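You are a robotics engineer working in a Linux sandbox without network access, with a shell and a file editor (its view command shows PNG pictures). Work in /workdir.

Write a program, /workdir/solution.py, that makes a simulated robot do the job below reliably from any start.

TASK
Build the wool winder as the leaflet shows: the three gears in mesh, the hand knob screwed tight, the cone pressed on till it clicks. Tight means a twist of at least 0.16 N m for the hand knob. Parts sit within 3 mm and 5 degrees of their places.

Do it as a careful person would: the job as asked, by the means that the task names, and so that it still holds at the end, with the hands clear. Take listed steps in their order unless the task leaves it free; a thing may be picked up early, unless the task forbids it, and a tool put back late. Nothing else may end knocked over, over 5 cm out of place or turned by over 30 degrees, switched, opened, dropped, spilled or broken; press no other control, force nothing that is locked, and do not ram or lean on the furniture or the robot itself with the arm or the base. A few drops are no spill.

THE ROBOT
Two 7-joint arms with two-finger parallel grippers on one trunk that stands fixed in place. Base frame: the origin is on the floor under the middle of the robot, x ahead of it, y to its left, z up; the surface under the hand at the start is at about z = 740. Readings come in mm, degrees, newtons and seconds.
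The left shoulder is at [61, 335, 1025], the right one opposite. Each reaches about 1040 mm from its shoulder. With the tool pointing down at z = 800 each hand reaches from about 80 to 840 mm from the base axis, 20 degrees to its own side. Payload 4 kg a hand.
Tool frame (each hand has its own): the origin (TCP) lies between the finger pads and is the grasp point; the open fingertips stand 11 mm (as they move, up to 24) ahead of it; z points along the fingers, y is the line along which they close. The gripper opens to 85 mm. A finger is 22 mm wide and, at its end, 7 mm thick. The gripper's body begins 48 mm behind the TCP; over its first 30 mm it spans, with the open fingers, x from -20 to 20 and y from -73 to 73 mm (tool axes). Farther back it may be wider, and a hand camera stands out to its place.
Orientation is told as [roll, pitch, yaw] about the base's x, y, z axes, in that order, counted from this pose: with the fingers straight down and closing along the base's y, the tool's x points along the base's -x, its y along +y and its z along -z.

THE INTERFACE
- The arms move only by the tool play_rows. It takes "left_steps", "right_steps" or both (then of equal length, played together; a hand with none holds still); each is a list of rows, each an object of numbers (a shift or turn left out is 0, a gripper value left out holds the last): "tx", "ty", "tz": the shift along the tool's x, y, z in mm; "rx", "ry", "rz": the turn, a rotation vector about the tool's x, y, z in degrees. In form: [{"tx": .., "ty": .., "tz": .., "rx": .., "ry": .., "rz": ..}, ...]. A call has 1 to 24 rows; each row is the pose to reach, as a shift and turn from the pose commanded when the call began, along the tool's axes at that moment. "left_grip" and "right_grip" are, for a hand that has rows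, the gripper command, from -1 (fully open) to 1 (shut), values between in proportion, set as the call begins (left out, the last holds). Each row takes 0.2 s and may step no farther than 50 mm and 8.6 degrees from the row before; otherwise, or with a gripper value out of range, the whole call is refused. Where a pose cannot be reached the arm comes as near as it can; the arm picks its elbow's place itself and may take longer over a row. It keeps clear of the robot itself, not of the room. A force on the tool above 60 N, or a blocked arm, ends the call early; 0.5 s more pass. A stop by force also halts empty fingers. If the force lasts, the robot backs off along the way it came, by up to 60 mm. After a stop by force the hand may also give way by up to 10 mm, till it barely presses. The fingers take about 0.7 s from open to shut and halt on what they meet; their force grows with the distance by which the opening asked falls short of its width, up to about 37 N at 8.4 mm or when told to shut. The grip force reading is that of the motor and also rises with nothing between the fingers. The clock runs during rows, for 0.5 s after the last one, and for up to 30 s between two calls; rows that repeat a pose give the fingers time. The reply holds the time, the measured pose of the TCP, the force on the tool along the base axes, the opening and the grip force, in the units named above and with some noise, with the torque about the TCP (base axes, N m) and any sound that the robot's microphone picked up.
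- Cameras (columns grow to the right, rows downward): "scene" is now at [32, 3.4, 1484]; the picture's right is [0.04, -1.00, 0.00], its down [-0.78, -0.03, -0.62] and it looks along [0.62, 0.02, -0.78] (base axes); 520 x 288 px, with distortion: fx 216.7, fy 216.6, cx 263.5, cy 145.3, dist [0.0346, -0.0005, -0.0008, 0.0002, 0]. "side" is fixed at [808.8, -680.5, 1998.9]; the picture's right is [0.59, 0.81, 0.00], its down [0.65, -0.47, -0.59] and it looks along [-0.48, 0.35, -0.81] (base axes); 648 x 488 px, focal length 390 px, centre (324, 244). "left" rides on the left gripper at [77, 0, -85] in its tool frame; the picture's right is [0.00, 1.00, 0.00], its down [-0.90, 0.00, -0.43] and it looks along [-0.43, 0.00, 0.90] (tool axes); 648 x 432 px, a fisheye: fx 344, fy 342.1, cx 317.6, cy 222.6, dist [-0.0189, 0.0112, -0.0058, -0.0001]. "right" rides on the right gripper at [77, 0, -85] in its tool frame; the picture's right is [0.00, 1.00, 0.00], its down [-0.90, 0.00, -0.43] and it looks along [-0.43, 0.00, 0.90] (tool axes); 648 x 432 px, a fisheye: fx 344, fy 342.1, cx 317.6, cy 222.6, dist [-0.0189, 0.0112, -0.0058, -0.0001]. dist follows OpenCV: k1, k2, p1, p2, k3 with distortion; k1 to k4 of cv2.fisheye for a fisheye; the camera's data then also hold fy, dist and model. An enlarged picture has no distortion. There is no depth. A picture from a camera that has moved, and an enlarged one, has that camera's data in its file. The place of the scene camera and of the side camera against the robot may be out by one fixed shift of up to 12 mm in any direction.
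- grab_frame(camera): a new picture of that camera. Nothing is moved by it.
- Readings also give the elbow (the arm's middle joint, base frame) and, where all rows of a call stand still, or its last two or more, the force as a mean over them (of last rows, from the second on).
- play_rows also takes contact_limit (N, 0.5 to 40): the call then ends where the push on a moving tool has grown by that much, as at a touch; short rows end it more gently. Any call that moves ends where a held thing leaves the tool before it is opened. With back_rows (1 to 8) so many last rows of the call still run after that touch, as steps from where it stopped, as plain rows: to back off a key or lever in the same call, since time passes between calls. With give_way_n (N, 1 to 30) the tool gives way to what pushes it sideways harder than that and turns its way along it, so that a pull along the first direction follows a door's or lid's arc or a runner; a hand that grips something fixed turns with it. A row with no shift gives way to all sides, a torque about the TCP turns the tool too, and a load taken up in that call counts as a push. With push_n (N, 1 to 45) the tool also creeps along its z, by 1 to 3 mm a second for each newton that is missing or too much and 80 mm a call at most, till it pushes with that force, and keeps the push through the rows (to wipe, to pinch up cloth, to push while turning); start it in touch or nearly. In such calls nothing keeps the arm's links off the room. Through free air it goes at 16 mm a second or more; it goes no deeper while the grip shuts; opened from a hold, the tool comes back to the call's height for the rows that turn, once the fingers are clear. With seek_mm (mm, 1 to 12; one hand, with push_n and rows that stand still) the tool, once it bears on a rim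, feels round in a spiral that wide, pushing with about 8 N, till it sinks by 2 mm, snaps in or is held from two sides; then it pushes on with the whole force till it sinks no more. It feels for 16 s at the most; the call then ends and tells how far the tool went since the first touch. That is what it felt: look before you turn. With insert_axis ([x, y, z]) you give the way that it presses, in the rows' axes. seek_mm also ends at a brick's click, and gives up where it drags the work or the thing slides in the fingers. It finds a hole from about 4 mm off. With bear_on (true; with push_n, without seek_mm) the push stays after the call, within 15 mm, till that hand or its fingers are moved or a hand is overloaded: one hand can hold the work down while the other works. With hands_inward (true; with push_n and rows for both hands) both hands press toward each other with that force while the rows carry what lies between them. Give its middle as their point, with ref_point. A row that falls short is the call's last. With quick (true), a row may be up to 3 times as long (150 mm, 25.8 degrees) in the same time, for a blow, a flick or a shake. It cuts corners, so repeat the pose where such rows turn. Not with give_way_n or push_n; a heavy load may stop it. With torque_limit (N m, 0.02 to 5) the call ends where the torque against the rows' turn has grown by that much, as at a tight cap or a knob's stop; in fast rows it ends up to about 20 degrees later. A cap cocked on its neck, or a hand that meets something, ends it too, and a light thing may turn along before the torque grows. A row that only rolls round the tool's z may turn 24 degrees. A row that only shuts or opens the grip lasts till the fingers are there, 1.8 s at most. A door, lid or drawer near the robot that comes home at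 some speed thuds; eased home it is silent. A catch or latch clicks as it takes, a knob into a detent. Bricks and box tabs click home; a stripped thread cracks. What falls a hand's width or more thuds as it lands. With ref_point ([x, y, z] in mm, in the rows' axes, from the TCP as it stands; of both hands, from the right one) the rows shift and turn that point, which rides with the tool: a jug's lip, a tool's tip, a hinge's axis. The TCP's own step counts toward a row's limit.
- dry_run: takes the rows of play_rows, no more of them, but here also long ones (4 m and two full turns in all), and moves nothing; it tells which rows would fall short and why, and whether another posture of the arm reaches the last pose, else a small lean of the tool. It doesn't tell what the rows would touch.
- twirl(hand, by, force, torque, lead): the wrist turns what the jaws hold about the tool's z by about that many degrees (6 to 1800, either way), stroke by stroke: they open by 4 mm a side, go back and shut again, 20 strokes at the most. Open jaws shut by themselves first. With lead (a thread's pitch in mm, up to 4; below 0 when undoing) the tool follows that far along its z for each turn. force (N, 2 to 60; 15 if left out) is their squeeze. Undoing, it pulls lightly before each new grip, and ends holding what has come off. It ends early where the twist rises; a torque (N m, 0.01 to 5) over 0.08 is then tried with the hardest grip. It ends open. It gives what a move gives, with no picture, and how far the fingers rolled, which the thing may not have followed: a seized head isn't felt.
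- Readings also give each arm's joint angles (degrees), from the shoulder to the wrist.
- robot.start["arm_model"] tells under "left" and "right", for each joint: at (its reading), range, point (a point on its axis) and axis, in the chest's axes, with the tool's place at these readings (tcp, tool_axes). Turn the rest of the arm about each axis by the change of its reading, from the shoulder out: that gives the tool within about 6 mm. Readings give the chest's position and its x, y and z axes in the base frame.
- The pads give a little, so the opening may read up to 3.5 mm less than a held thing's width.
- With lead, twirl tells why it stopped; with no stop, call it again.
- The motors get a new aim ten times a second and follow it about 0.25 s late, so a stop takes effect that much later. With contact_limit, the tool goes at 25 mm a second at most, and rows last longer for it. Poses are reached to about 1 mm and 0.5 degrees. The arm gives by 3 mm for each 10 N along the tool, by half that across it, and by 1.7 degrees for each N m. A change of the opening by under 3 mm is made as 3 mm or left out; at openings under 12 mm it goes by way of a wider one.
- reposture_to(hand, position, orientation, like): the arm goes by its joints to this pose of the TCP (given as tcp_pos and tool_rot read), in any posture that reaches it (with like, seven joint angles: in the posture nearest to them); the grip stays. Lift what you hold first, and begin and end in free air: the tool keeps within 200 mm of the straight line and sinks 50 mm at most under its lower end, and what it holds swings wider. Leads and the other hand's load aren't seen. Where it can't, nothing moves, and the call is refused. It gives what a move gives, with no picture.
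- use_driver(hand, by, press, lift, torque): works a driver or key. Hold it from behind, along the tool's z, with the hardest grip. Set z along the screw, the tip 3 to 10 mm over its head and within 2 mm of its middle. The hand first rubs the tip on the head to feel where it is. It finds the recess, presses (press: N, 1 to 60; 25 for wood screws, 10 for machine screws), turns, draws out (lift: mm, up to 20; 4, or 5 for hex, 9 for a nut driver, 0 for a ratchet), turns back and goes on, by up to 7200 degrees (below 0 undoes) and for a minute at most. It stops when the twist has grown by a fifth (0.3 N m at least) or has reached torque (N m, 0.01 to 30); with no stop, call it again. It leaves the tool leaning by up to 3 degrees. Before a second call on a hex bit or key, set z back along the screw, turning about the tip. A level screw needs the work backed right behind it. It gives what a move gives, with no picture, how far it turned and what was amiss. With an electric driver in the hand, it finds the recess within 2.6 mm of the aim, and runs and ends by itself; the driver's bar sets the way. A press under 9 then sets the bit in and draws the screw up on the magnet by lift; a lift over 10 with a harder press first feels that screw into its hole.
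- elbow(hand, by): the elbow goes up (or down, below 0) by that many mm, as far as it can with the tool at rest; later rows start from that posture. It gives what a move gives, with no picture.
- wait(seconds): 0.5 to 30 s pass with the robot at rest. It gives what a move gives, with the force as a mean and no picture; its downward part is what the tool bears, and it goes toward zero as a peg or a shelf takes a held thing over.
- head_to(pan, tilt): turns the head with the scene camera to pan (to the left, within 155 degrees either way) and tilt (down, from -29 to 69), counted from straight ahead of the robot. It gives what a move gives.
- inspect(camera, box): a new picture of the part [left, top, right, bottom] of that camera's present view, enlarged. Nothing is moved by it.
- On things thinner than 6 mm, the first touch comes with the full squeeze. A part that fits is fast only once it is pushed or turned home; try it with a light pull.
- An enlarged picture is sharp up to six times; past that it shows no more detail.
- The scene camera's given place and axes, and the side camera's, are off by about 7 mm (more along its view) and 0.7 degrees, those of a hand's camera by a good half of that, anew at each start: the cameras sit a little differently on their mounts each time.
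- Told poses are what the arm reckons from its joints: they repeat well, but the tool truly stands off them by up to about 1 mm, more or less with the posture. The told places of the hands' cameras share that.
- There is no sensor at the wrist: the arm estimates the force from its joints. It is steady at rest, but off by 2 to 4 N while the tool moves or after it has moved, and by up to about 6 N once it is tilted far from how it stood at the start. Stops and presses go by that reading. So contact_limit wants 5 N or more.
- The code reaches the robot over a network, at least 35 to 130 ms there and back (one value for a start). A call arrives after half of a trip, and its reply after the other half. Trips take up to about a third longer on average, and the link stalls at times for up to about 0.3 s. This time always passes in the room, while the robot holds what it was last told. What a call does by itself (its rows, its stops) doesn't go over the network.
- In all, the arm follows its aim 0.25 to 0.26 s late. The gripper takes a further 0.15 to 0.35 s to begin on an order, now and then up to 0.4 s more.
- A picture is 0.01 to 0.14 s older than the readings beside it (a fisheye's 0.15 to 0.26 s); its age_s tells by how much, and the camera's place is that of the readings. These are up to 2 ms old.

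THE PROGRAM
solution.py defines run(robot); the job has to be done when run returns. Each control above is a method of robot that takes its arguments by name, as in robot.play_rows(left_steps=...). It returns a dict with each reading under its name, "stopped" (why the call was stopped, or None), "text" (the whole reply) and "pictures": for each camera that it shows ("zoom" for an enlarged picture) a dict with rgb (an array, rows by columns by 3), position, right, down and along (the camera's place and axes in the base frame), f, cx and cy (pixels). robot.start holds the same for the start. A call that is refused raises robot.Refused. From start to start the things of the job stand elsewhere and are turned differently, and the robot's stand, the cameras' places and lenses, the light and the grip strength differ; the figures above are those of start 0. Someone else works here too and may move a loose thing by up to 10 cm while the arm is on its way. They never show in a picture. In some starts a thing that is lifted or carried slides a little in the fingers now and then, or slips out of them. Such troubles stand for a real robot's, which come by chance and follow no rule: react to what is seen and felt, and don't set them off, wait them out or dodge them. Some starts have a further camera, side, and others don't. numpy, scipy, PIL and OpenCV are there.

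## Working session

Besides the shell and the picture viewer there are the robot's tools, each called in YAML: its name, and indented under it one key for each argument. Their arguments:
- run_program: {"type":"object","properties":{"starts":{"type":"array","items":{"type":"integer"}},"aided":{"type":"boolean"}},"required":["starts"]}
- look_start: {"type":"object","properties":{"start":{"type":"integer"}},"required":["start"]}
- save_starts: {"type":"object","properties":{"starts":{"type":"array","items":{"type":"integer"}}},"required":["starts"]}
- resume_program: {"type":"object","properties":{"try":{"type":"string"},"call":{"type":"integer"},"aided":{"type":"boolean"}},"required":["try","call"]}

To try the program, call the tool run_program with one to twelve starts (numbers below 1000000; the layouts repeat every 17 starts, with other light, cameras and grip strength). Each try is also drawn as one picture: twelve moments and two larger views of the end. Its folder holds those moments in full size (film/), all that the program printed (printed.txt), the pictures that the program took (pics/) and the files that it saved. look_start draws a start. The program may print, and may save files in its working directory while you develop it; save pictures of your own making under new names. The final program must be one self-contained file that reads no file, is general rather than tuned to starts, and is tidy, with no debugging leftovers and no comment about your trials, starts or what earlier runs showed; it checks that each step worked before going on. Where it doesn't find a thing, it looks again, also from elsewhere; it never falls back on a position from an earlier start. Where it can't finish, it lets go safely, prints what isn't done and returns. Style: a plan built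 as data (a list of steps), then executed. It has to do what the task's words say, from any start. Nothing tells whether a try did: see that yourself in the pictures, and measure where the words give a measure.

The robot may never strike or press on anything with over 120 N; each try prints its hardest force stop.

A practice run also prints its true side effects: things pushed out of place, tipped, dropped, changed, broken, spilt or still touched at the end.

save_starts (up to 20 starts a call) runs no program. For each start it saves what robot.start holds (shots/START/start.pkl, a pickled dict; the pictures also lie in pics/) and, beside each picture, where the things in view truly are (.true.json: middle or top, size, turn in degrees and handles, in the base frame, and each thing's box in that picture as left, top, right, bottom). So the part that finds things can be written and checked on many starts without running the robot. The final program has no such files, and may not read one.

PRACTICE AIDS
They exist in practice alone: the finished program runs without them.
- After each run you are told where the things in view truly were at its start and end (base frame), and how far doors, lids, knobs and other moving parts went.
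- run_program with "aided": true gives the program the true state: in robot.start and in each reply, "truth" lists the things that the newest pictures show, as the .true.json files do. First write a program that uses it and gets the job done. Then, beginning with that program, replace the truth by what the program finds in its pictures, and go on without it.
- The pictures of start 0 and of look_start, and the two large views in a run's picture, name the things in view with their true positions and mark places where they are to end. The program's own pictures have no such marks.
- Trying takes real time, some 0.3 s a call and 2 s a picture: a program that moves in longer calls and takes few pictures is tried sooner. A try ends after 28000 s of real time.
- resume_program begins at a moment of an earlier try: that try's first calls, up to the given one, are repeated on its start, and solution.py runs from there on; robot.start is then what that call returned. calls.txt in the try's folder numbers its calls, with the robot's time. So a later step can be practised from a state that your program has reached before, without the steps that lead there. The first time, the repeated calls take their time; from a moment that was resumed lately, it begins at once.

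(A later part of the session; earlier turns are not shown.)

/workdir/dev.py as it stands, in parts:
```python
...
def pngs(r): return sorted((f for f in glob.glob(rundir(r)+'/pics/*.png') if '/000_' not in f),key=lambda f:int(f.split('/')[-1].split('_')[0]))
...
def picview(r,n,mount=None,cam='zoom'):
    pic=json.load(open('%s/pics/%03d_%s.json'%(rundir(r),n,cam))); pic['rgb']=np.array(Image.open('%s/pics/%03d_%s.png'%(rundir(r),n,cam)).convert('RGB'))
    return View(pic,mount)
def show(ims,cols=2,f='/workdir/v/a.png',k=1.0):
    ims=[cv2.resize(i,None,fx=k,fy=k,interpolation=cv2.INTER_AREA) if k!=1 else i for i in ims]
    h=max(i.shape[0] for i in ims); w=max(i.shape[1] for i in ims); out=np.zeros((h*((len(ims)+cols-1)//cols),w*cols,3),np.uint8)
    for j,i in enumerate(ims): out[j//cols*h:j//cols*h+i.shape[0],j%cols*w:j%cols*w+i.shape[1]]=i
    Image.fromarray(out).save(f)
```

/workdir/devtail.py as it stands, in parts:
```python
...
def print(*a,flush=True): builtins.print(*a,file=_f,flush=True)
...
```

```bash
cd /workdir; ls runs/016_start0 | head -5; grep -n "yarn guide" -A14 runs/016_start0/log.txt | sed -n 1,90p | cut -c1-220
```

```text
calls.txt
film
film.png
log.txt
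o008_spot.jpg
48:#48 c58 t134   cand yarn guide [ 724.65 -406.62  794.06] 0.3 0.59 3.36 
49:#49 c58 t134   cand yarn guide [ 752.73 -398.77  767.77] 99.86 0.11 -1.98 
50:#50 c58 t134   cand yarn guide [ 753.05 -412.8   768.19] 87.33 0.21 -0.55 
51:#51 c58 t134   cand yarn guide [ 725.98 -436.37  755.94] 101.62 0.11 -2.0 
52:#52 c58 t134 spot yarn guide 0.38 [ 736. -408.  822.] [ 724.65 -406.62  794.06] 0.3 0.59  |err [-0. -3.  4.] tilt 0
53-#53 c58 t134 grasp crank gear left ('end', 19, 0) [135.     0.01   0.3 ] 48.0 0.73 None 
54-#54 c62 t145 confirm crank gear [701.84 243.9  748.  ] 0.06 [-0.32 -0.28 -0.45] 0.1 0.83  |err [ 1. -1. -0.] tilt 0
55-#55 c65 t150 confirm crank gear [701.92 243.72 748.  ] 0.06 [ 0.08 -0.18  0.  ] 0.05 0.8  |err [ 1. -1.  0.] tilt 0
56-#56 c66 t153 gap 23.5 24.0 [0.4  0.72 0.25] 
57-#57 c68 t154 held [-0.38  0.17 44.87] [-0.28 -0.58  0.28] [ 0.05 -0.07 -0.02] 0.79 23.5 22.82 
58-#58 c70 t159 base [567.61 -52.2  738.59] 40.9 [-0.61  0.41 -1.41] 0.49  |err [ 1. -1. -1.] tilt 0
59-#59 c71 t159 held [-2.01 -0.53 44.83] [-1.63 -0.7  -0.04] [ 0.05 -0.08  0.  ] 0.8 23.5 22.56 
60-#60 c74 t163 held [-1.95 -0.38 44.51] [ 0.06  0.15 -0.32] [0.05 0.01 0.07] 0.79 23.5 22.61 
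61-#61 c76 t170 lower 0.27 [-5.3  4.8  3.3] 23.5 None 
62-#62 c80 t176 POST crank gear [ 0.24 -0.47  0.25] 0.3 -0.14 0.8 0.51  |err [ 1. -1.  0.] tilt 0
63-crank gear: in place
64-#63 c80 t176 grasp idler gear left ('end', 13.5, 0) [89.98 18.66  0.14] 44.0 0.69 None 
65-#64 c83 t182 confirm idler gear [555.88 301.18 747.81] 18.58 [-0.14  0.17 -0.11] 0.0 0.81  |err [ 1. -1.  1.] tilt 19
66-#65 c86 t187 confirm idler gear [555.68 301.31 747.6 ] 18.44 [-0.2   0.13 -0.22] 0.0 0.8  |err [ 1. -1.  0.] tilt 19
--
145:#137 c215 t596 grasp yarn guide right ('end', 59, 0) [90.    0.29  0.04] 45.6 0.65 None 
146:#138 c218 t602 confirm yarn guide [ 724.47 -406.47  750.8 ] 0.43 [-0.15  0.36 -1.76] 0.0 0.71  |err [-0. -2.  2.] tilt 0
147:#139 c221 t608 confirm yarn guide [ 725.57 -406.1   748.06] 0.02 [ 1.1   0.37 -2.74] 2.09 0.56  |err [ 1. -2. -0.] tilt 0
148-#140 c223 t612 gap 22.0 21.6 [-0.1   0.4   3.53] 
149-#141 c225 t614 held [-0.24  0.03 86.56] [-0.02  0.25 -1.48] [-1.25 -0.35 -0.01] 0.57 22.0 20.45 
150-#142 c228 t621 base [566.87 -52.79 739.21] 41.24 [-0.55 -0.43 -0.79] 0.53  |err [-0. -2. -1.] tilt 0
151-#143 c229 t621 held [-0.79  0.56 86.28] [-0.55  0.54 -0.28] [ 0.29 -0.04  0.  ] 0.53 22.0 21.76 
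152-#144 c232 t626 held [-0.52  1.72 86.5 ] [0.27 1.16 0.22] [-0.59  0.13 -0.01] 0.5 22.0 22.1 
153-#145 c234 t627 held [-0.32  1.75 86.82] [0.19 0.03 0.32] [-0.25  0.05 -0.  ] 0.54 22.0 21.77 
154-#146 c235 t631 lower 1.27 [-0.4 -0.7  0.5] 21.6 stopped in row 13 (right hand): the force on the tool change 
155:#147 c239 t636 POST yarn guide [ 0.47 -0.18  2.85] 0.41 45.41 0.76 0.46  |err [ 1. -1.  2.] tilt 0
156:#148 c239 t636 grasp yarn guide left ('end', 59, 0) [60.    0.39  0.13] 45.6 0.75 2.85 
157:#149 c244 t652 confirm yarn guide [649.78  19.76 757.91] 0.09 [-1.37 -0.44  0.06] 0.0 0.72  |err [-0. -1.  2.] tilt 0
158:#150 c247 t658 confirm yarn guide [649.72  20.06 757.43] 0.21 [-0.06  0.3  -0.48] 0.0 0.61  |err [-0. -1.  2.] tilt 0
159-#151 c248 t660 gap 22.0 21.6 [ 0.37 -0.52  0.96] 
160-#152 c249 t662 lower 2.43 [-0.5  0.1 -1.6] 22.0 stopped in row 5 (left hand): the force on the tool changed  
161-#153 c250 t679 seek 1.44 [-2.5  4.9  7.9] 21.6 
162-#154 c251 t681 lower 1.44 [-4.   6.2 13.3] 21.6 None 
163:#155 c255 t686 POST yarn guide [-0.41 -0.7   3.02] 0.18 45.08 0.68 0.51  |err [-1. -2.  3.] tilt 0
164:#156 c255 t686 grasp yarn guide left ('end', 59, 0) [60.   -0.18  0.01] 45.6 0.36 3.02 
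165:#157 c258 t691 confirm yarn guide [650.42  19.75 757.97] 0.09 [-0.02  0.24 -0.05] 0.0 0.72  |err [-1. -1.  2.] tilt 0
166:#158 c261 t696 confirm yarn guide [650.67  20.13 757.63] 0.38 [ 0.25  0.38 -0.34] 0.0 0.63  |err [-0. -1.  2.] tilt 0
167-#159 c262 t699 gap 21.6 21.6 [0.33 0.3  0.36] 
168-#160 c263 t700 lower 2.63 [0.  0.  0.1] 21.6 stopped in row 4 (left hand): the force on the tool changed  
169-#161 c264 t718 seek 2.33 [-3.4 -1.7  5.7] 21.6 
170-#162 c265 t719 lower 2.33 [-3.3 -0.4 -1.3] 21.6 stopped in row 5 (left hand): the force on the tool changed  
171-#163 c266 t737 seek 1.43 [0.3 5.  7.1] 21.6 
172-#164 c267 t738 lower 1.43 [-1.1  5.5 12.3] 21.6 None 
173:#165 c271 t744 POST yarn guide [-0.33 -0.75  3.17] 0.25 45.63 0.7 0.51  |err [-0. -1.  3.] tilt 0
174:#166 c271 t744 grasp yarn guide left ('end', 59, 0) [60.   -0.25  0.02] 45.6 0.36 3.17 
175:#167 c274 t748 confirm yarn guide [650.72  19.64 758.3 ] 0.24 [ 0.13 -0.18  0.14] 0.0 0.75  |err [-0. -2.  3.] tilt 0
176:#168 c277 t754 confirm yarn guide [650.67  19.89 757.8 ] 0.37 [-0.05  0.24 -0.5 ] 0.0 0.62  |err [-0. -1.  2.] tilt 0
177-#169 c278 t756 gap 21.6 21.6 [-0.06 -0.39  0.29] 
178-#170 c279 t758 lower 3.0 [-2.2 -0.1 -1. ] 21.6 stopped in row 4 (left hand): the force on the tool changed  
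179-#171 c280 t775 seek 2.5 [-3.7 -4.9  7.5] 21.6 
180-#172 c281 t777 lower 2.5 [-1.9  0.  -0.7] 21.6 stopped in row 5 (left hand): the force on the tool changed  
181-#173 c282 t794 seek 2.1 [-3.3 -1.8  5.9] 21.6 
182-#174 c283 t796 lower 2.1 [-2.   0.2 -1.1] 21.6 stopped in row 5 (left hand): the force on the tool changed  
183:yarn guide: it does not go on
184-#175 c286 t800 base [568.63 -52.73 739.73] 41.66 [ 0.27  0.15 -0.27] 0.7  |err [ 2. -2. -0.] tilt 0
185-#176 c287 t800 held [ 1.16 -0.9  85.21] [ 1.32 -1.26  0.41] [ 0.43  1.92 -0.  ] 0.52 21.6 23.73 
186-#177 c290 t804 held [ 1.34 -0.29 84.87] [ 0.18  0.61 -0.34] [-0.77  0.3   0.03] 0.47 21.6 23.37 
187-#178 c291 t808 lower 1.54 [-2.1 -0.2  0. ] 21.6 stopped in row 12 (left hand): the force on the tool changed 
188:#179 c295 t813 POST yarn guide [-0.34 -0.52  2.75] 0.18 30.15 0.69 0.5  |err [-1. -1.  2.] tilt 0
189:#180 c295 t813 grasp yarn guide left ('end', 59, 0) [45.   -0.15 -0.09] 45.6 0.35 2.75 
190:#181 c297 t816 confirm yarn guide [650.63  20.13 757.96] 0.3 [0.03 0.11 0.21] 0.0 0.76  |err [-1. -1.  2.] tilt 0
191:#182 c300 t821 gone yarn guide 0.15  |err [-2. -2.  2.] tilt 0
192:yarn guide: it is no longer where it was
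193:#183 c304 t826   cand yarn guide [650.39  19.81 800.84] 0.46 0.73 6.03 
194:#184 c304 t826   cand yarn guide [708.75  99.65 754.33] 81.58 0.11 -2.18 
195:#185 c304 t826   cand yarn guide [650.11  29.92 763.67] 80.84 0.12 -1.79 
196:#186 c304 t826   cand yarn guide [666.47   9.56 764.12] 81.22 0.16 -1.28 
197:#187 c304 t826 spot yarn guide 0.5 [660.  24. 822.] [650.39  19.81 800.84] 0.46 0.73  |err [-1. -1.  4.] tilt 0
198:#188 c304 t826 grasp yarn guide left ('end', 59, 0) [45.    0.08 -0.45] 45.6 0.46 4.34 
199:#189 c306 t830 confirm yarn guide [650.63  19.58 758.22] 0.3 [ 0.05  0.04 -1.11] 0.0 0.75  |err [-0. -1.  3.] tilt 0
200:#190 c309 t836 gone yarn guide 0.13  |err [ 0. -2.  1.] tilt 0
201:yarn guide: it is no longer where it was
202:#191 c313 t841   cand yarn guide [650.    19.81 800.84] 0.43 0.74 6.13 
203:#192 c313 t841   cand yarn guide [706.26  97.35 760.35] 89.34 0.13 -1.88 
204:#193 c313 t841   cand yarn guide [649.03  29.67 764.21] 79.18 0.1 -2.02 
205:#194 c313 t841   cand yarn guide [667.43   9.14 763.14] 74.35 0.12 -1.9 
206:#195 c313 t841 spot yarn guide 0.49 [660.  24. 822.] [650.    19.81 800.84] 0.43 0.74  |err [-1. -1.  4.] tilt 0
207:#196 c313 t841 grasp yarn guide left ('end', 59, 0) [45.    0.05 -0.42] 45.6 0.46 4.34 
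208:#197 c315 t845 confirm yarn guide [650.52  19.64 758.19] 0.27 [ 0.33  0.07 -1.15] 0.0 0.76  |err [-1. -1.  3.] tilt 0
209:#198 c318 t851 gone yarn guide 0.16  |err [-1. -1.  2.] tilt 0
210:yarn guide: it is no longer where it was
211:#199 c322 t856   cand yarn guide [650.14  19.77 800.96] 0.46 0.74 6.12 
212:#200 c322 t856   cand yarn guide [703.71  95.38 765.6 ] 92.39 0.13 -1.85 
213:#201 c322 t856   cand yarn guide [650.11  29.46 763.14] 86.19 0.14 -1.54 
214:#202 c322 t856   cand yarn guide [667.02   9.05 763.97] 72.81 0.15 -1.49 
```

```bash
cd /workdir; tail -30 runs/016_start15/log.txt | cut -c1-220; cat runs/016_start15/printed.txt | tail; tail -5 runs/016_start15/calls.txt | cut -c1-300; for s in 0 1 3 4 7 8 10 12 13 14 16; do tail -1 runs/016_start$s/log.txt; done
```

```text
#147 c126 t294 grasp idler gear right ('side', 6, 75, 1, 3) [-89.61  -2.08  -0.  ] 71.3 2.4 None 
#148 c128 t300 confirm idler gear [ 694.71 -494.7   748.02] 64.44 [-0.86  2.97  3.42] 0.0 0.55  |err [ 210. -957.   -7.] tilt 0
idler gear: it lies otherwise than was thought
#149 c129 t302 grasp idler gear right ('side', 6, 75, 1, 7) [-89.53 -10.56  -0.  ] 71.3 1.31 None 
#150 c131 t306 confirm idler gear [ 694.08 -491.85  750.7 ] 58.01 [-0.63  2.85  2.68] 0.0 0.56  |err [ 209. -953.   -3.] tilt 0
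#151 c134 t310 gone idler gear 0.17  |err [ 210. -959.   -6.] tilt 0
idler gear: it is no longer where it was
#152 c140 t324   cand idler gear [ 926.92 -509.7   755.87] 130.19 0.12 -1.72 
#153 c140 t324   cand idler gear [ 959.79 -488.44  773.54] 131.92 0.11 -1.94 
#154 c140 t324   cand idler gear [ 920.28 -508.55  756.43] 19.46 0.1 -2.36 
#155 c140 t324   cand idler gear [ 927.37 -509.36  758.47] 174.43 0.09 -1.92 
#156 c140 t324   cand idler gear [ 955.84 -487.04  768.77] 78.91 0.13 -1.44 
#157 c140 t324   cand idler gear [ 918.16 -497.98  755.26] 93.65 0.59 4.86 
#158 c140 t324   cand idler gear [ 960.4  -507.64  758.3 ] 105.31 0.21 -0.46 
#159 c140 t324   cand idler gear [ 923.1  -510.99  754.96] 86.3 0.52 3.6 
#160 c140 t324 spot idler gear 0.11 [ 944. -484.  762.] [ 918.16 -497.98  755.26] 93.65 0.59  |err [ 433. -949.   -5.] tilt 0
idler gear: no way to take it was found
#161 c144 t333   cand idler gear [ 801.26 -214.08  852.02] 15.6 0.14 -1.81 
#162 c144 t333   cand idler gear [ 806.11 -201.66  844.58] 137.32 0.17 -1.0 
#163 c144 t333   cand idler gear [ 792.1  -219.38  841.07] 135.53 0.15 -1.36 
#164 c144 t333   cand idler gear [ 796.9  -196.02  825.08] 15.58 0.18 -1.06 
#165 c144 t333   cand idler gear [ 800.92 -199.23  860.34] 78.25 0.2 -0.62 
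#166 c144 t333   cand idler gear [ 803.26 -209.14  872.95] 75.82 0.21 -0.56 
#167 c144 t333   cand idler gear [ 801.83 -213.75  865.1 ] 93.63 0.21 -0.57 
#168 c144 t333   cand idler gear [ 786.24 -224.01  858.99] 81.1 0.17 -1.04 
#169 c144 t333 spot idler gear 0.35 [ 816. -208.  762.] [ 803.26 -209.14  872.95] 75.82 0.21  |err [ 318. -660.  113.] tilt 0
#170 c145 t333   cand idler gear [ 819.46 -167.    860.16] 24.91 0.18 -1.21 
#171 c145 t333   cand idler gear [ 824.96 -154.49  843.53] 4.13 0.17 -1.26 
#172 c145 t333   cand idler gear [ 819.75 -170.47  855.38] 134.15 0.18 -0.98 
#173 c145 t333   cand idler gear [ 814.87 -163.73  848.03] 170.86 0.2 -0.55 
141 328.2 s play_rows
142 328.3 s grab_frame
143 332.7 s play_rows
144 332.8 s inspect
145 334.1 s inspect
CPU 47 s, calls 403, t 993
CPU 46 s, calls 479, t 1449
CPU 48 s, calls 489, t 1504
CPU 85 s, calls 615, t 1326
CPU 64 s, calls 425, t 955
CPU 47 s, calls 486, t 1477
CPU 180 s, calls 1099, t 2472
CPU 61 s, calls 162, t 311
CPU 87 s, calls 684, t 1633
CPU 81 s, calls 438, t 891
CPU 49 s, calls 221, t 396
```

```bash
cd /workdir; grep -v "  cand" runs/016_start15/log.txt | cut -c1-200; ls runs/016_start15 | grep -v "^o"; cat runs/016_start15/printed.txt
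```

```text
#1 c15 t28 outline leaflet 1.2 [836.  16. 740.] [841.43   5.85 740.  ] -81.51 0.4 
#2 c15 t28 outline base 0.92 [524.  96. 740.] [520.58  91.79 740.  ] 80.41 0.29 
#3 c25 t53 calibrate right [522.94  94.94 740.  ] 80.09 0.39 [-3.43 -0.52 -6.02] [ 0.   -0.04  0.07] 
#4 c36 t81 calibrate left [523.    96.49 740.  ] 79.57 0.39 [ 3.23  0.09 -3.53] [-0.36  0.19 -0.03] 
#5 c36 t81 outline gear board 0.89 [584. 360. 740.] [586.27 361.15 740.  ] -90.5 0.45 
#6 c36 t81 outline parts board 0.79 [ 556. -184.  740.] [ 557.35 -188.89  740.  ] -82.92 0.34 
#8 c38 t87 spot crank gear 0.35 [636. 428. 760.] [652.34 444.91 769.24] 0.32 0.74  |err [ 0. -0.  0.] tilt 0
#17 c40 t92 spot idler gear 0.3 [944. 252. 762.] [964.6  255.42 765.06] 44.68 0.57  |err [ 480. -196.    5.] tilt 0
#26 c45 t109 spot spindle gear 0.47 [ 560. -240.  760.] [ 561.06 -225.56  804.21] 19.88 0.17  |err [  48. -510.   26.] tilt 0
#31 c48 t120 spot spindle gear 0.43 [512. 284. 760.] [513.2  284.72 778.02] 0.14 0.68  |err [0. 1. 0.] tilt 0
#36 c51 t130 spot thrust ring 0.47 [ 560. -240.  758.] [ 564.71 -242.87  756.51] 0.88 0.61  |err [-0. -1. -0.] tilt 0
#45 c52 t130 spot hand knob 0.48 [ 516. -276.  758.] [ 514.23 -273.9   756.61] 0.53 0.61  |err [ 0. -1.  1.] tilt 0
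#54 c53 t130 spot platter 0.29 [ 604. -136.  755.] [ 607.76 -141.33  755.9 ] 0.35 0.52  |err [-0. -0. -2.] tilt 0
#59 c55 t134 spot winding cone 0.49 [ 480. -140.  764.] [ 497.96 -158.36  763.29] 92.74 0.66  |err [-0. -1. -1.] tilt 93
#64 c57 t138 spot yarn guide 0.38 [ 620. -244.  822.] [ 612.88 -243.57  793.12] 0.34 0.63  |err [-1.  0.  4.] tilt 0
#65 c57 t138 grasp crank gear left ('end', 19, 0) [90.    0.27 -0.17] 48.0 0.55 None 
#66 c60 t149 confirm crank gear [652.61 444.99 748.  ] 0.04 [ 0.21  0.18 -0.24] 0.11 0.74  |err [ 1.  0. -0.] tilt 0
#67 c63 t154 confirm crank gear [652.58 445.2  748.  ] 0.04 [-0.04  0.2  -0.  ] -0.02 0.77  |err [ 1.  0. -0.] tilt 0
#68 c64 t156 gap 24.1 24.0 [-0.41  0.39 -0.34] 
#69 c66 t158 held [ 0.39 -0.7  44.57] [ 0.06 -0.33  0.56] [-0.18  0.16 -0.08] 0.74 24.1 23.34 
#70 c69 t165 base [523.27  96.28 739.65] 79.55 [ 0.25 -0.21 -0.35] 0.56  |err [ 0. -1. -0.] tilt 0
#71 c70 t165 held [ 0.99 -0.57 44.38] [ 0.6   0.14 -0.19] [-0.03 -0.17  0.07] 0.73 24.1 22.75 
#72 c73 t168 held [ 1.13 -0.65 44.16] [ 0.15 -0.09 -0.22] [-0.05  0.06  0.01] 0.7 24.1 22.93 
#73 c75 t176 lower 0.24 [-0.9  0.7  1. ] 24.1 stopped in row 12 (left hand): the force on the tool changed 
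#74 c79 t181 POST crank gear [ 0.44 -0.11 -0.02] 0.25 0.07 0.74 0.56  |err [-0.  0. -0.] tilt 0
crank gear: in place
idler gear: no way to take it was found
#83 c87 t200 spot idler gear 0.32 [752. 216. 762.] [731.06 192.53 808.83] 94.41 0.29  |err [ 246. -258.   49.] tilt 0
#92 c91 t212 spot idler gear 0.28 [ 688. -404.  762.] [ 666.95 -400.07  761.35] 132.04 0.05  |err [ 182. -851.    1.] tilt 0
#101 c93 t217 spot idler gear 0.28 [ 816. -412.  762.] [ 845.39 -408.42  753.17] 175.19 0.05  |err [ 360. -859.   -7.] tilt 0
#110 c110 t252 spot idler gear 0.32 [ 668. -260.  762.] [ 641.35 -264.32  771.26] 110.61 0.56  |err [ 156. -715.   11.] tilt 0
idler gear: no way to take it was found
#119 c113 t256 spot idler gear 0.54 [ 612. -268.  762.] [ 611.18 -262.24  770.6 ] 137.5 0.14  |err [ 126. -713.   11.] tilt 0
#128 c115 t262 spot idler gear 0.27 [ 948. -376.  762.] [ 969.3  -381.    767.23] 104.6 0.59  |err [ 484. -832.    7.] tilt 0
idler gear: no way to take it was found
#137 c122 t282 spot idler gear 0.11 [636.  44. 762.] [606.65  33.85 753.92] 135.41 0.13  |err [ 122. -417.   -6.] tilt 0
#146 c126 t294 spot idler gear 0.1 [ 712. -492.  762.] [ 695.64 -509.61  748.28] 72.92 0.54  |err [ 211. -961.  -12.] tilt 0
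#147 c126 t294 grasp idler gear right ('side', 6, 75, 1, 3) [-89.61  -2.08  -0.  ] 71.3 2.4 None 
#148 c128 t300 confirm idler gear [ 694.71 -494.7   748.02] 64.44 [-0.86  2.97  3.42] 0.0 0.55  |err [ 210. -957.   -7.] tilt 0
idler gear: it lies otherwise than was thought
#149 c129 t302 grasp idler gear right ('side', 6, 75, 1, 7) [-89.53 -10.56  -0.  ] 71.3 1.31 None 
#150 c131 t306 confirm idler gear [ 694.08 -491.85  750.7 ] 58.01 [-0.63  2.85  2.68] 0.0 0.56  |err [ 209. -953.   -3.] tilt 0
#151 c134 t310 gone idler gear 0.17  |err [ 210. -959.   -6.] tilt 0
idler gear: it is no longer where it was
#160 c140 t324 spot idler gear 0.11 [ 944. -484.  762.] [ 918.16 -497.98  755.26] 93.65 0.59  |err [ 433. -949.   -5.] tilt 0
idler gear: no way to take it was found
#169 c144 t333 spot idler gear 0.35 [ 816. -208.  762.] [ 803.26 -209.14  872.95] 75.82 0.21  |err [ 318. -660.  113.] tilt 0
calls.txt
film
film.png
log.txt
pics
printed.txt
solution.py
```

View /workdir/runs/016_start15/film.png

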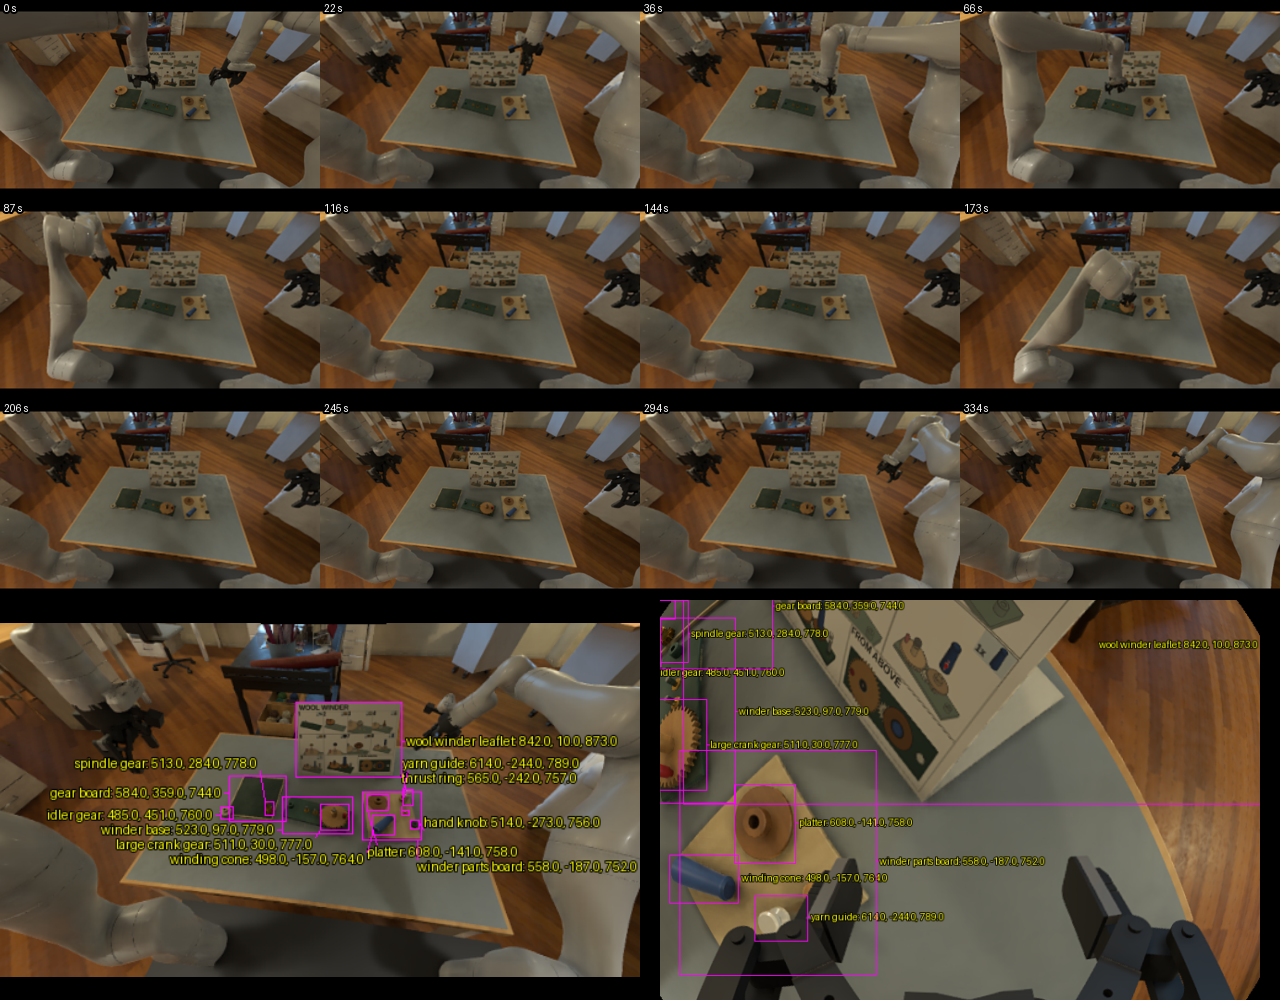

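```bash
cd /workdir; cat > t.py <<'E'
from dev import *
fs=[glob.glob('runs/016_start15/o%03d_*'%n)[0] for n in (17,110,128,146,160,169)]
show([np.array(Image.open(f)) for f in fs],3,k=0.6)
import resource
v=picview('016_start15',int(pngs('016_start15')[-1].split('/')[-1].split('_')[0]))
print(pngs('016_start15')[-1], v.camera.p)
E
python3 t.py; free -m; cat mont.py | head -20
```

```text
/workdir/runs/016_start15/pics/177_zoom.png [ 789.4 -253.4 1046.8]
               total        used        free      shared  buff/cache   available
Mem:            3984         420        3480          13         309        3563
Swap:              0           0           0
import sys
from PIL import Image, ImageDraw
def mont(files,out,cols=3,scale=1.0,labels=None):
    ims=[Image.open(f).convert('RGB') if isinstance(f,str) else Image.fromarray(f) for f in files]
    ims=[i.resize((int(i.width*scale),int(i.height*scale)),Image.LANCZOS) for i in ims]
    w=max(i.width for i in ims);h=max(i.height for i in ims)
    rows=(len(ims)+cols-1)//cols
    M=Image.new('RGB',(w*cols,h*rows))
    for k,i in enumerate(ims):
        M.paste(i,((k%cols)*w,(k//cols)*h))
        l=labels[k] if labels else (files[k][-28:] if isinstance(files[k],str) else str(k))
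        ImageDraw.Draw(M).text(((k%cols)*w+3,(k//cols)*h+3),l,fill=(255,255,0))
    M.save(out)
if __name__=='__main__':
    mont(sys.argv[4:],sys.argv[1],int(sys.argv[2]),float(sys.argv[3]))
```

View /workdir/v/a.png

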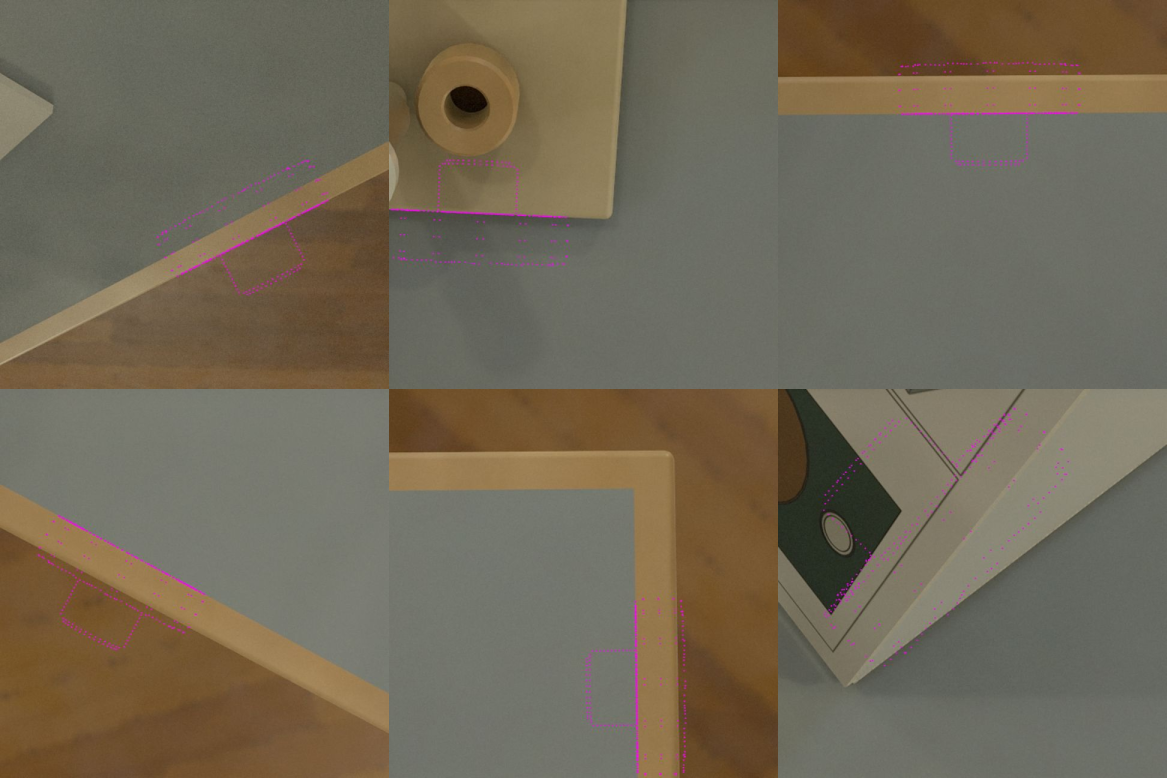

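```bash
cd /workdir; for s in 14 16; do echo == $s; grep -v "  cand" runs/016_start$s/log.txt | awk '/spindle gear: in place/{f=1} f' | head -42 | cut -c1-190; done
```

```text
== 14
spindle gear: in place
#131 c137 t287 grasp thrust ring right ('end', 0.3, 0) [-75.    -0.86  -0.26] 50.0 0.61 None 
#132 c141 t300 confirm thrust ring [ 590.36 -382.07  755.  ] 0.0 [0.07 0.81 0.45] -2.13 0.67  |err [ 0. -2.  0.] tilt 0
#133 c144 t305 confirm thrust ring [ 590.35 -382.26  754.68] 3.7 [-0.01 -0.19 -0.32] 0.0 0.46  |err [ 0. -2.  0.] tilt 0
#134 c146 t308 gap 4.8 26.0 [ 1.28 -0.89  2.28] 
thrust ring: the fingers did not shut on it as they should
#143 c151 t315 spot thrust ring 0.33 [ 592. -388.  746.] [ 594.37 -384.2   757.82] 89.8 0.59  |err [ 0. -4. -2.] tilt 90
thrust ring: no way to take it was found
#152 c154 t319 spot thrust ring 0.35 [ 592. -388.  746.] [ 592.72 -385.34  755.46] 82.53 0.39  |err [-1. -5. -5.] tilt 90
#161 c155 t319 spot thrust ring 0.26 [ 700. -372.  746.] [ 701.07 -374.64  742.52] 23.63 0.3  |err [107.   5. -17.] tilt 90
#170 c158 t328 spot thrust ring 0.2 [ 212. -172.  758.] [ 191.08 -164.64  737.7 ] 84.55 0.38  |err [-403.  215.  -22.] tilt 90
#179 c161 t336 spot thrust ring 0.17 [ 692. -644.  758.] [ 682.83 -665.41  753.25] 89.57 0.19  |err [  89. -285.   -7.] tilt 90
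#188 c177 t372 spot thrust ring 0.28 [ 688. -356.  758.] [ 697.04 -374.24  747.51] 24.95 0.32  |err [103.   6. -12.] tilt 90
#197 c178 t372 spot thrust ring 0.27 [ 596. -376.  758.] [ 594.43 -383.61  758.85] 89.89 0.73  |err [ 0. -4. -1.] tilt 90
thrust ring: no way to take it was found
#206 c181 t376 spot thrust ring 0.35 [ 592. -388.  746.] [ 593.7  -384.96  755.3 ] 87.6 0.42  |err [-0. -5. -5.] tilt 90
#215 c182 t376 spot thrust ring 0.27 [ 700. -372.  746.] [ 700.36 -373.94  744.99] 6.03 0.32  |err [106.   6. -15.] tilt 90
#224 c185 t384 spot thrust ring 0.19 [ 212. -180.  758.] [ 190.69 -191.25  752.24] 89.9 0.33  |err [-403.  189.   -8.] tilt 90
#233 c188 t393 spot thrust ring 0.18 [ 696. -644.  758.] [ 691.05 -664.87  753.8 ] 89.15 0.26  |err [  97. -285.   -6.] tilt 90
#242 c204 t429 spot thrust ring 0.28 [ 688. -352.  758.] [ 696.22 -370.77  756.88] 2.02 0.34  |err [102.   9.  -3.] tilt 90
#251 c205 t429 spot thrust ring 0.25 [ 596. -372.  758.] [ 594.25 -383.93  758.52] 89.95 0.71  |err [ 0. -4. -1.] tilt 90
thrust ring: no way to take it was found
#260 c208 t433 spot thrust ring 0.35 [ 592. -388.  746.] [ 592.72 -385.45  755.39] 82.49 0.43  |err [-1. -5. -5.] tilt 90
thrust ring: no way to take it was found
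#269 c211 t437 spot thrust ring 0.36 [ 592. -388.  746.] [ 592.72 -384.93  756.54] 82.42 0.39  |err [-1. -5. -3.] tilt 90
#278 c212 t437 spot thrust ring 0.29 [ 700. -372.  746.] [ 699.95 -373.43  746.52] 5.61 0.32  |err [106.   7. -13.] tilt 90
#287 c214 t444 spot thrust ring 0.27 [ 696. -648.  758.] [ 686.02 -667.47  761.05] 80.93 0.25  |err [  92. -287.    1.] tilt 90
#296 c215 t444 spot thrust ring 0.23 [ 616. -648.  758.] [ 614.01 -669.04  762.06] 89.3 0.28  |err [  20. -289.    2.] tilt 90
#305 c231 t480 spot thrust ring 0.27 [ 688. -352.  758.] [ 697.3  -376.43  743.46] 22.13 0.33  |err [103.   4. -17.] tilt 90
#314 c232 t480 spot thrust ring 0.26 [ 596. -376.  758.] [ 594.19 -383.97  758.68] 89.85 0.71  |err [ 0. -4. -1.] tilt 90
thrust ring: no way to take it was found
#323 c235 t485 spot thrust ring 0.34 [ 592. -388.  746.] [ 592.75 -385.41  755.87] 82.23 0.42  |err [-1. -5. -4.] tilt 90
#332 c236 t485 spot thrust ring 0.27 [ 700. -372.  746.] [ 699.16 -372.74  749.71] 3.16 0.3  |err [105.   7. -10.] tilt 90
#341 c238 t491 spot thrust ring 0.25 [ 452. -648.  758.] [ 453.85 -658.74  759.01] 74.64 0.27  |err [-140. -279.   -1.] tilt 90
#350 c240 t495 spot thrust ring 0.24 [ 620. -648.  758.] [ 638.29 -657.3   760.23] 70.55 0.26  |err [  44. -277.    0.] tilt 90
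#359 c256 t530 spot thrust ring 0.28 [ 688. -352.  758.] [ 696.15 -371.44  755.45] 0.46 0.33  |err [102.   9.  -5.] tilt 90
#368 c257 t530 spot thrust ring 0.27 [ 596. -376.  758.] [ 593.91 -384.08  758.33] 89.91 0.74  |err [-0. -4. -2.] tilt 90
thrust ring: no way to take it was found
#377 c260 t534 spot thrust ring 0.36 [ 592. -388.  746.] [ 592.82 -385.65  755.42] 82.28 0.43  |err [-1. -6. -5.] tilt 90
thrust ring: no way to take it was found
#386 c263 t538 spot thrust ring 0.34 [ 592. -384.  746.] [ 594.11 -384.96  756.09] 87.67 0.43  |err [ 0. -5. -4.] tilt 90
thrust ring: no way to take it was found
== 16
spindle gear: in place
#94 c136 t246 grasp thrust ring right ('end', 0.3, -25) [-90.   -25.03  -0.37] 50.0 3.17 None 
#95 c141 t260 confirm thrust ring [ 703.37 -288.55  754.99] 0.01 [-0.24  1.11  1.16] -0.87 0.67  |err [-1.  1.  0.] tilt 0
#96 c144 t265 confirm thrust ring [ 703.39 -288.94  755.  ] 0.0 [ 0.02 -0.39  0.01] -0.04 0.68  |err [-1.  1.  1.] tilt 0
#97 c145 t267 gap 0.0 26.0 [1.61 4.1  4.57] 
thrust ring: the fingers did not shut on it as they should
#106 c151 t276 spot thrust ring 0.43 [ 700. -288.  758.] [ 704.8  -289.97  755.55] 0.64 0.5  |err [-0.  0. -1.] tilt 0
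#107 c151 t276 grasp thrust ring right ('end', 1.6, -25) [-30.   -25.61  -0.19] 50.0 3.72 None 
#108 c153 t281 confirm thrust ring [ 703.29 -289.17  755.  ] 0.01 [-1.53  0.82  1.95] -1.1 0.7  |err [-2.  1.  0.] tilt 0
#109 c156 t286 confirm thrust ring [ 703.64 -289.59  755.  ] 0.01 [ 0.36 -0.42  0.01] 0.01 0.73  |err [-1.  0.  1.] tilt 0
   ! play_rows ['stopped in row 1 (right hand): the held thing left the tool; the commanded pose is now the measured one']
#110 c157 t288 gap 0.0 26.0 [-1.02  0.77  1.87] 
thrust ring: the fingers did not shut on it as they should
#119 c162 t296 spot thrust ring 0.47 [ 708. -284.  758.] [ 712.65 -285.89  755.94] 0.95 0.51  |err [-0.  0. -1.] tilt 0
thrust ring: no way to take it was found
#128 c165 t300 spot thrust ring 0.46 [ 708. -284.  758.] [ 712.62 -285.56  756.3 ] 0.85 0.51  |err [-0.  0. -1.] tilt 0
thrust ring: no way to take it was found
#137 c168 t304 spot thrust ring 0.45 [ 708. -284.  758.] [ 712.91 -286.12  755.56] 1.05 0.52  |err [-0. -0. -1.] tilt 0
#138 c168 t304 grasp thrust ring right ('end', 1.6, 12) [-180.     11.67    0.99] 50.0 2.65 None 
#139 c171 t313 confirm thrust ring [ 711.35 -285.18  755.  ] 0.0 [-1.55  0.99  1.94] 0.75 0.6  |err [-2.  1.  0.] tilt 0
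#140 c174 t319 confirm thrust ring [ 710.24 -285.17  752.16] 3.45 [-1.11  0.01 -2.83] 0.0 0.46  |err [-3.  1. -2.] tilt 0
thrust ring: it lies otherwise than was thought
thrust ring: no way to take it was found
#149 c180 t330 spot thrust ring 0.45 [ 708. -284.  758.] [ 712.81 -285.52  756.3 ] 0.66 0.53  |err [-0.  0. -1.] tilt 0
thrust ring: no way to take it was found
#158 c183 t334 spot thrust ring 0.46 [ 708. -284.  758.] [ 712.85 -285.74  755.98] 0.67 0.51  |err [-0.  0. -1.] tilt 0
thrust ring: no way to take it was found
#167 c186 t338 spot thrust ring 0.46 [ 708. -284.  758.] [ 712.72 -285.67  756.09] 0.78 0.52  |err [-0.  0. -1.] tilt 0
thrust ring: no way to take it was found
#176 c189 t342 spot thrust ring 0.46 [ 708. -284.  758.] [ 712.67 -285.59  756.32] 0.83 0.53  |err [-0.  0. -1.] tilt 0
thrust ring: no way to take it was found
#185 c192 t346 spot thrust ring 0.46 [ 708. -284.  758.] [ 712.64 -285.57  756.4 ] 0.9 0.52  |err [-0.  0. -1.] tilt 0
thrust ring: no way to take it was found
#194 c195 t351 spot thrust ring 0.46 [ 708. -284.  758.] [ 712.7  -285.69  755.92] 0.66 0.52  |err [-0.  0. -1.] tilt 0
thrust ring: no way to take it was found
#203 c198 t355 spot thrust ring 0.46 [ 708. -284.  758.] [ 712.67 -285.69  755.9 ] 0.49 0.51  |err [-0.  0. -1.] tilt 0
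thrust ring: no way to take it was found
#212 c201 t359 spot thrust ring 0.46 [ 708. -284.  758.] [ 712.65 -285.62  756.13] 0.37 0.53  |err [-0.  0. -1.] tilt 0
thrust ring: no way to take it was found
#221 c204 t363 spot thrust ring 0.46 [ 708. -284.  758.] [ 712.78 -285.85  755.65] 0.8 0.5  |err [-0.  0. -1.] tilt 0
thrust ring: no way to take it was found
#230 c207 t367 spot thrust ring 0.46 [ 708. -284.  758.] [ 712.54 -285.4   756.04] 0.22 0.53  |err [-0.  1. -1.] tilt 0
```

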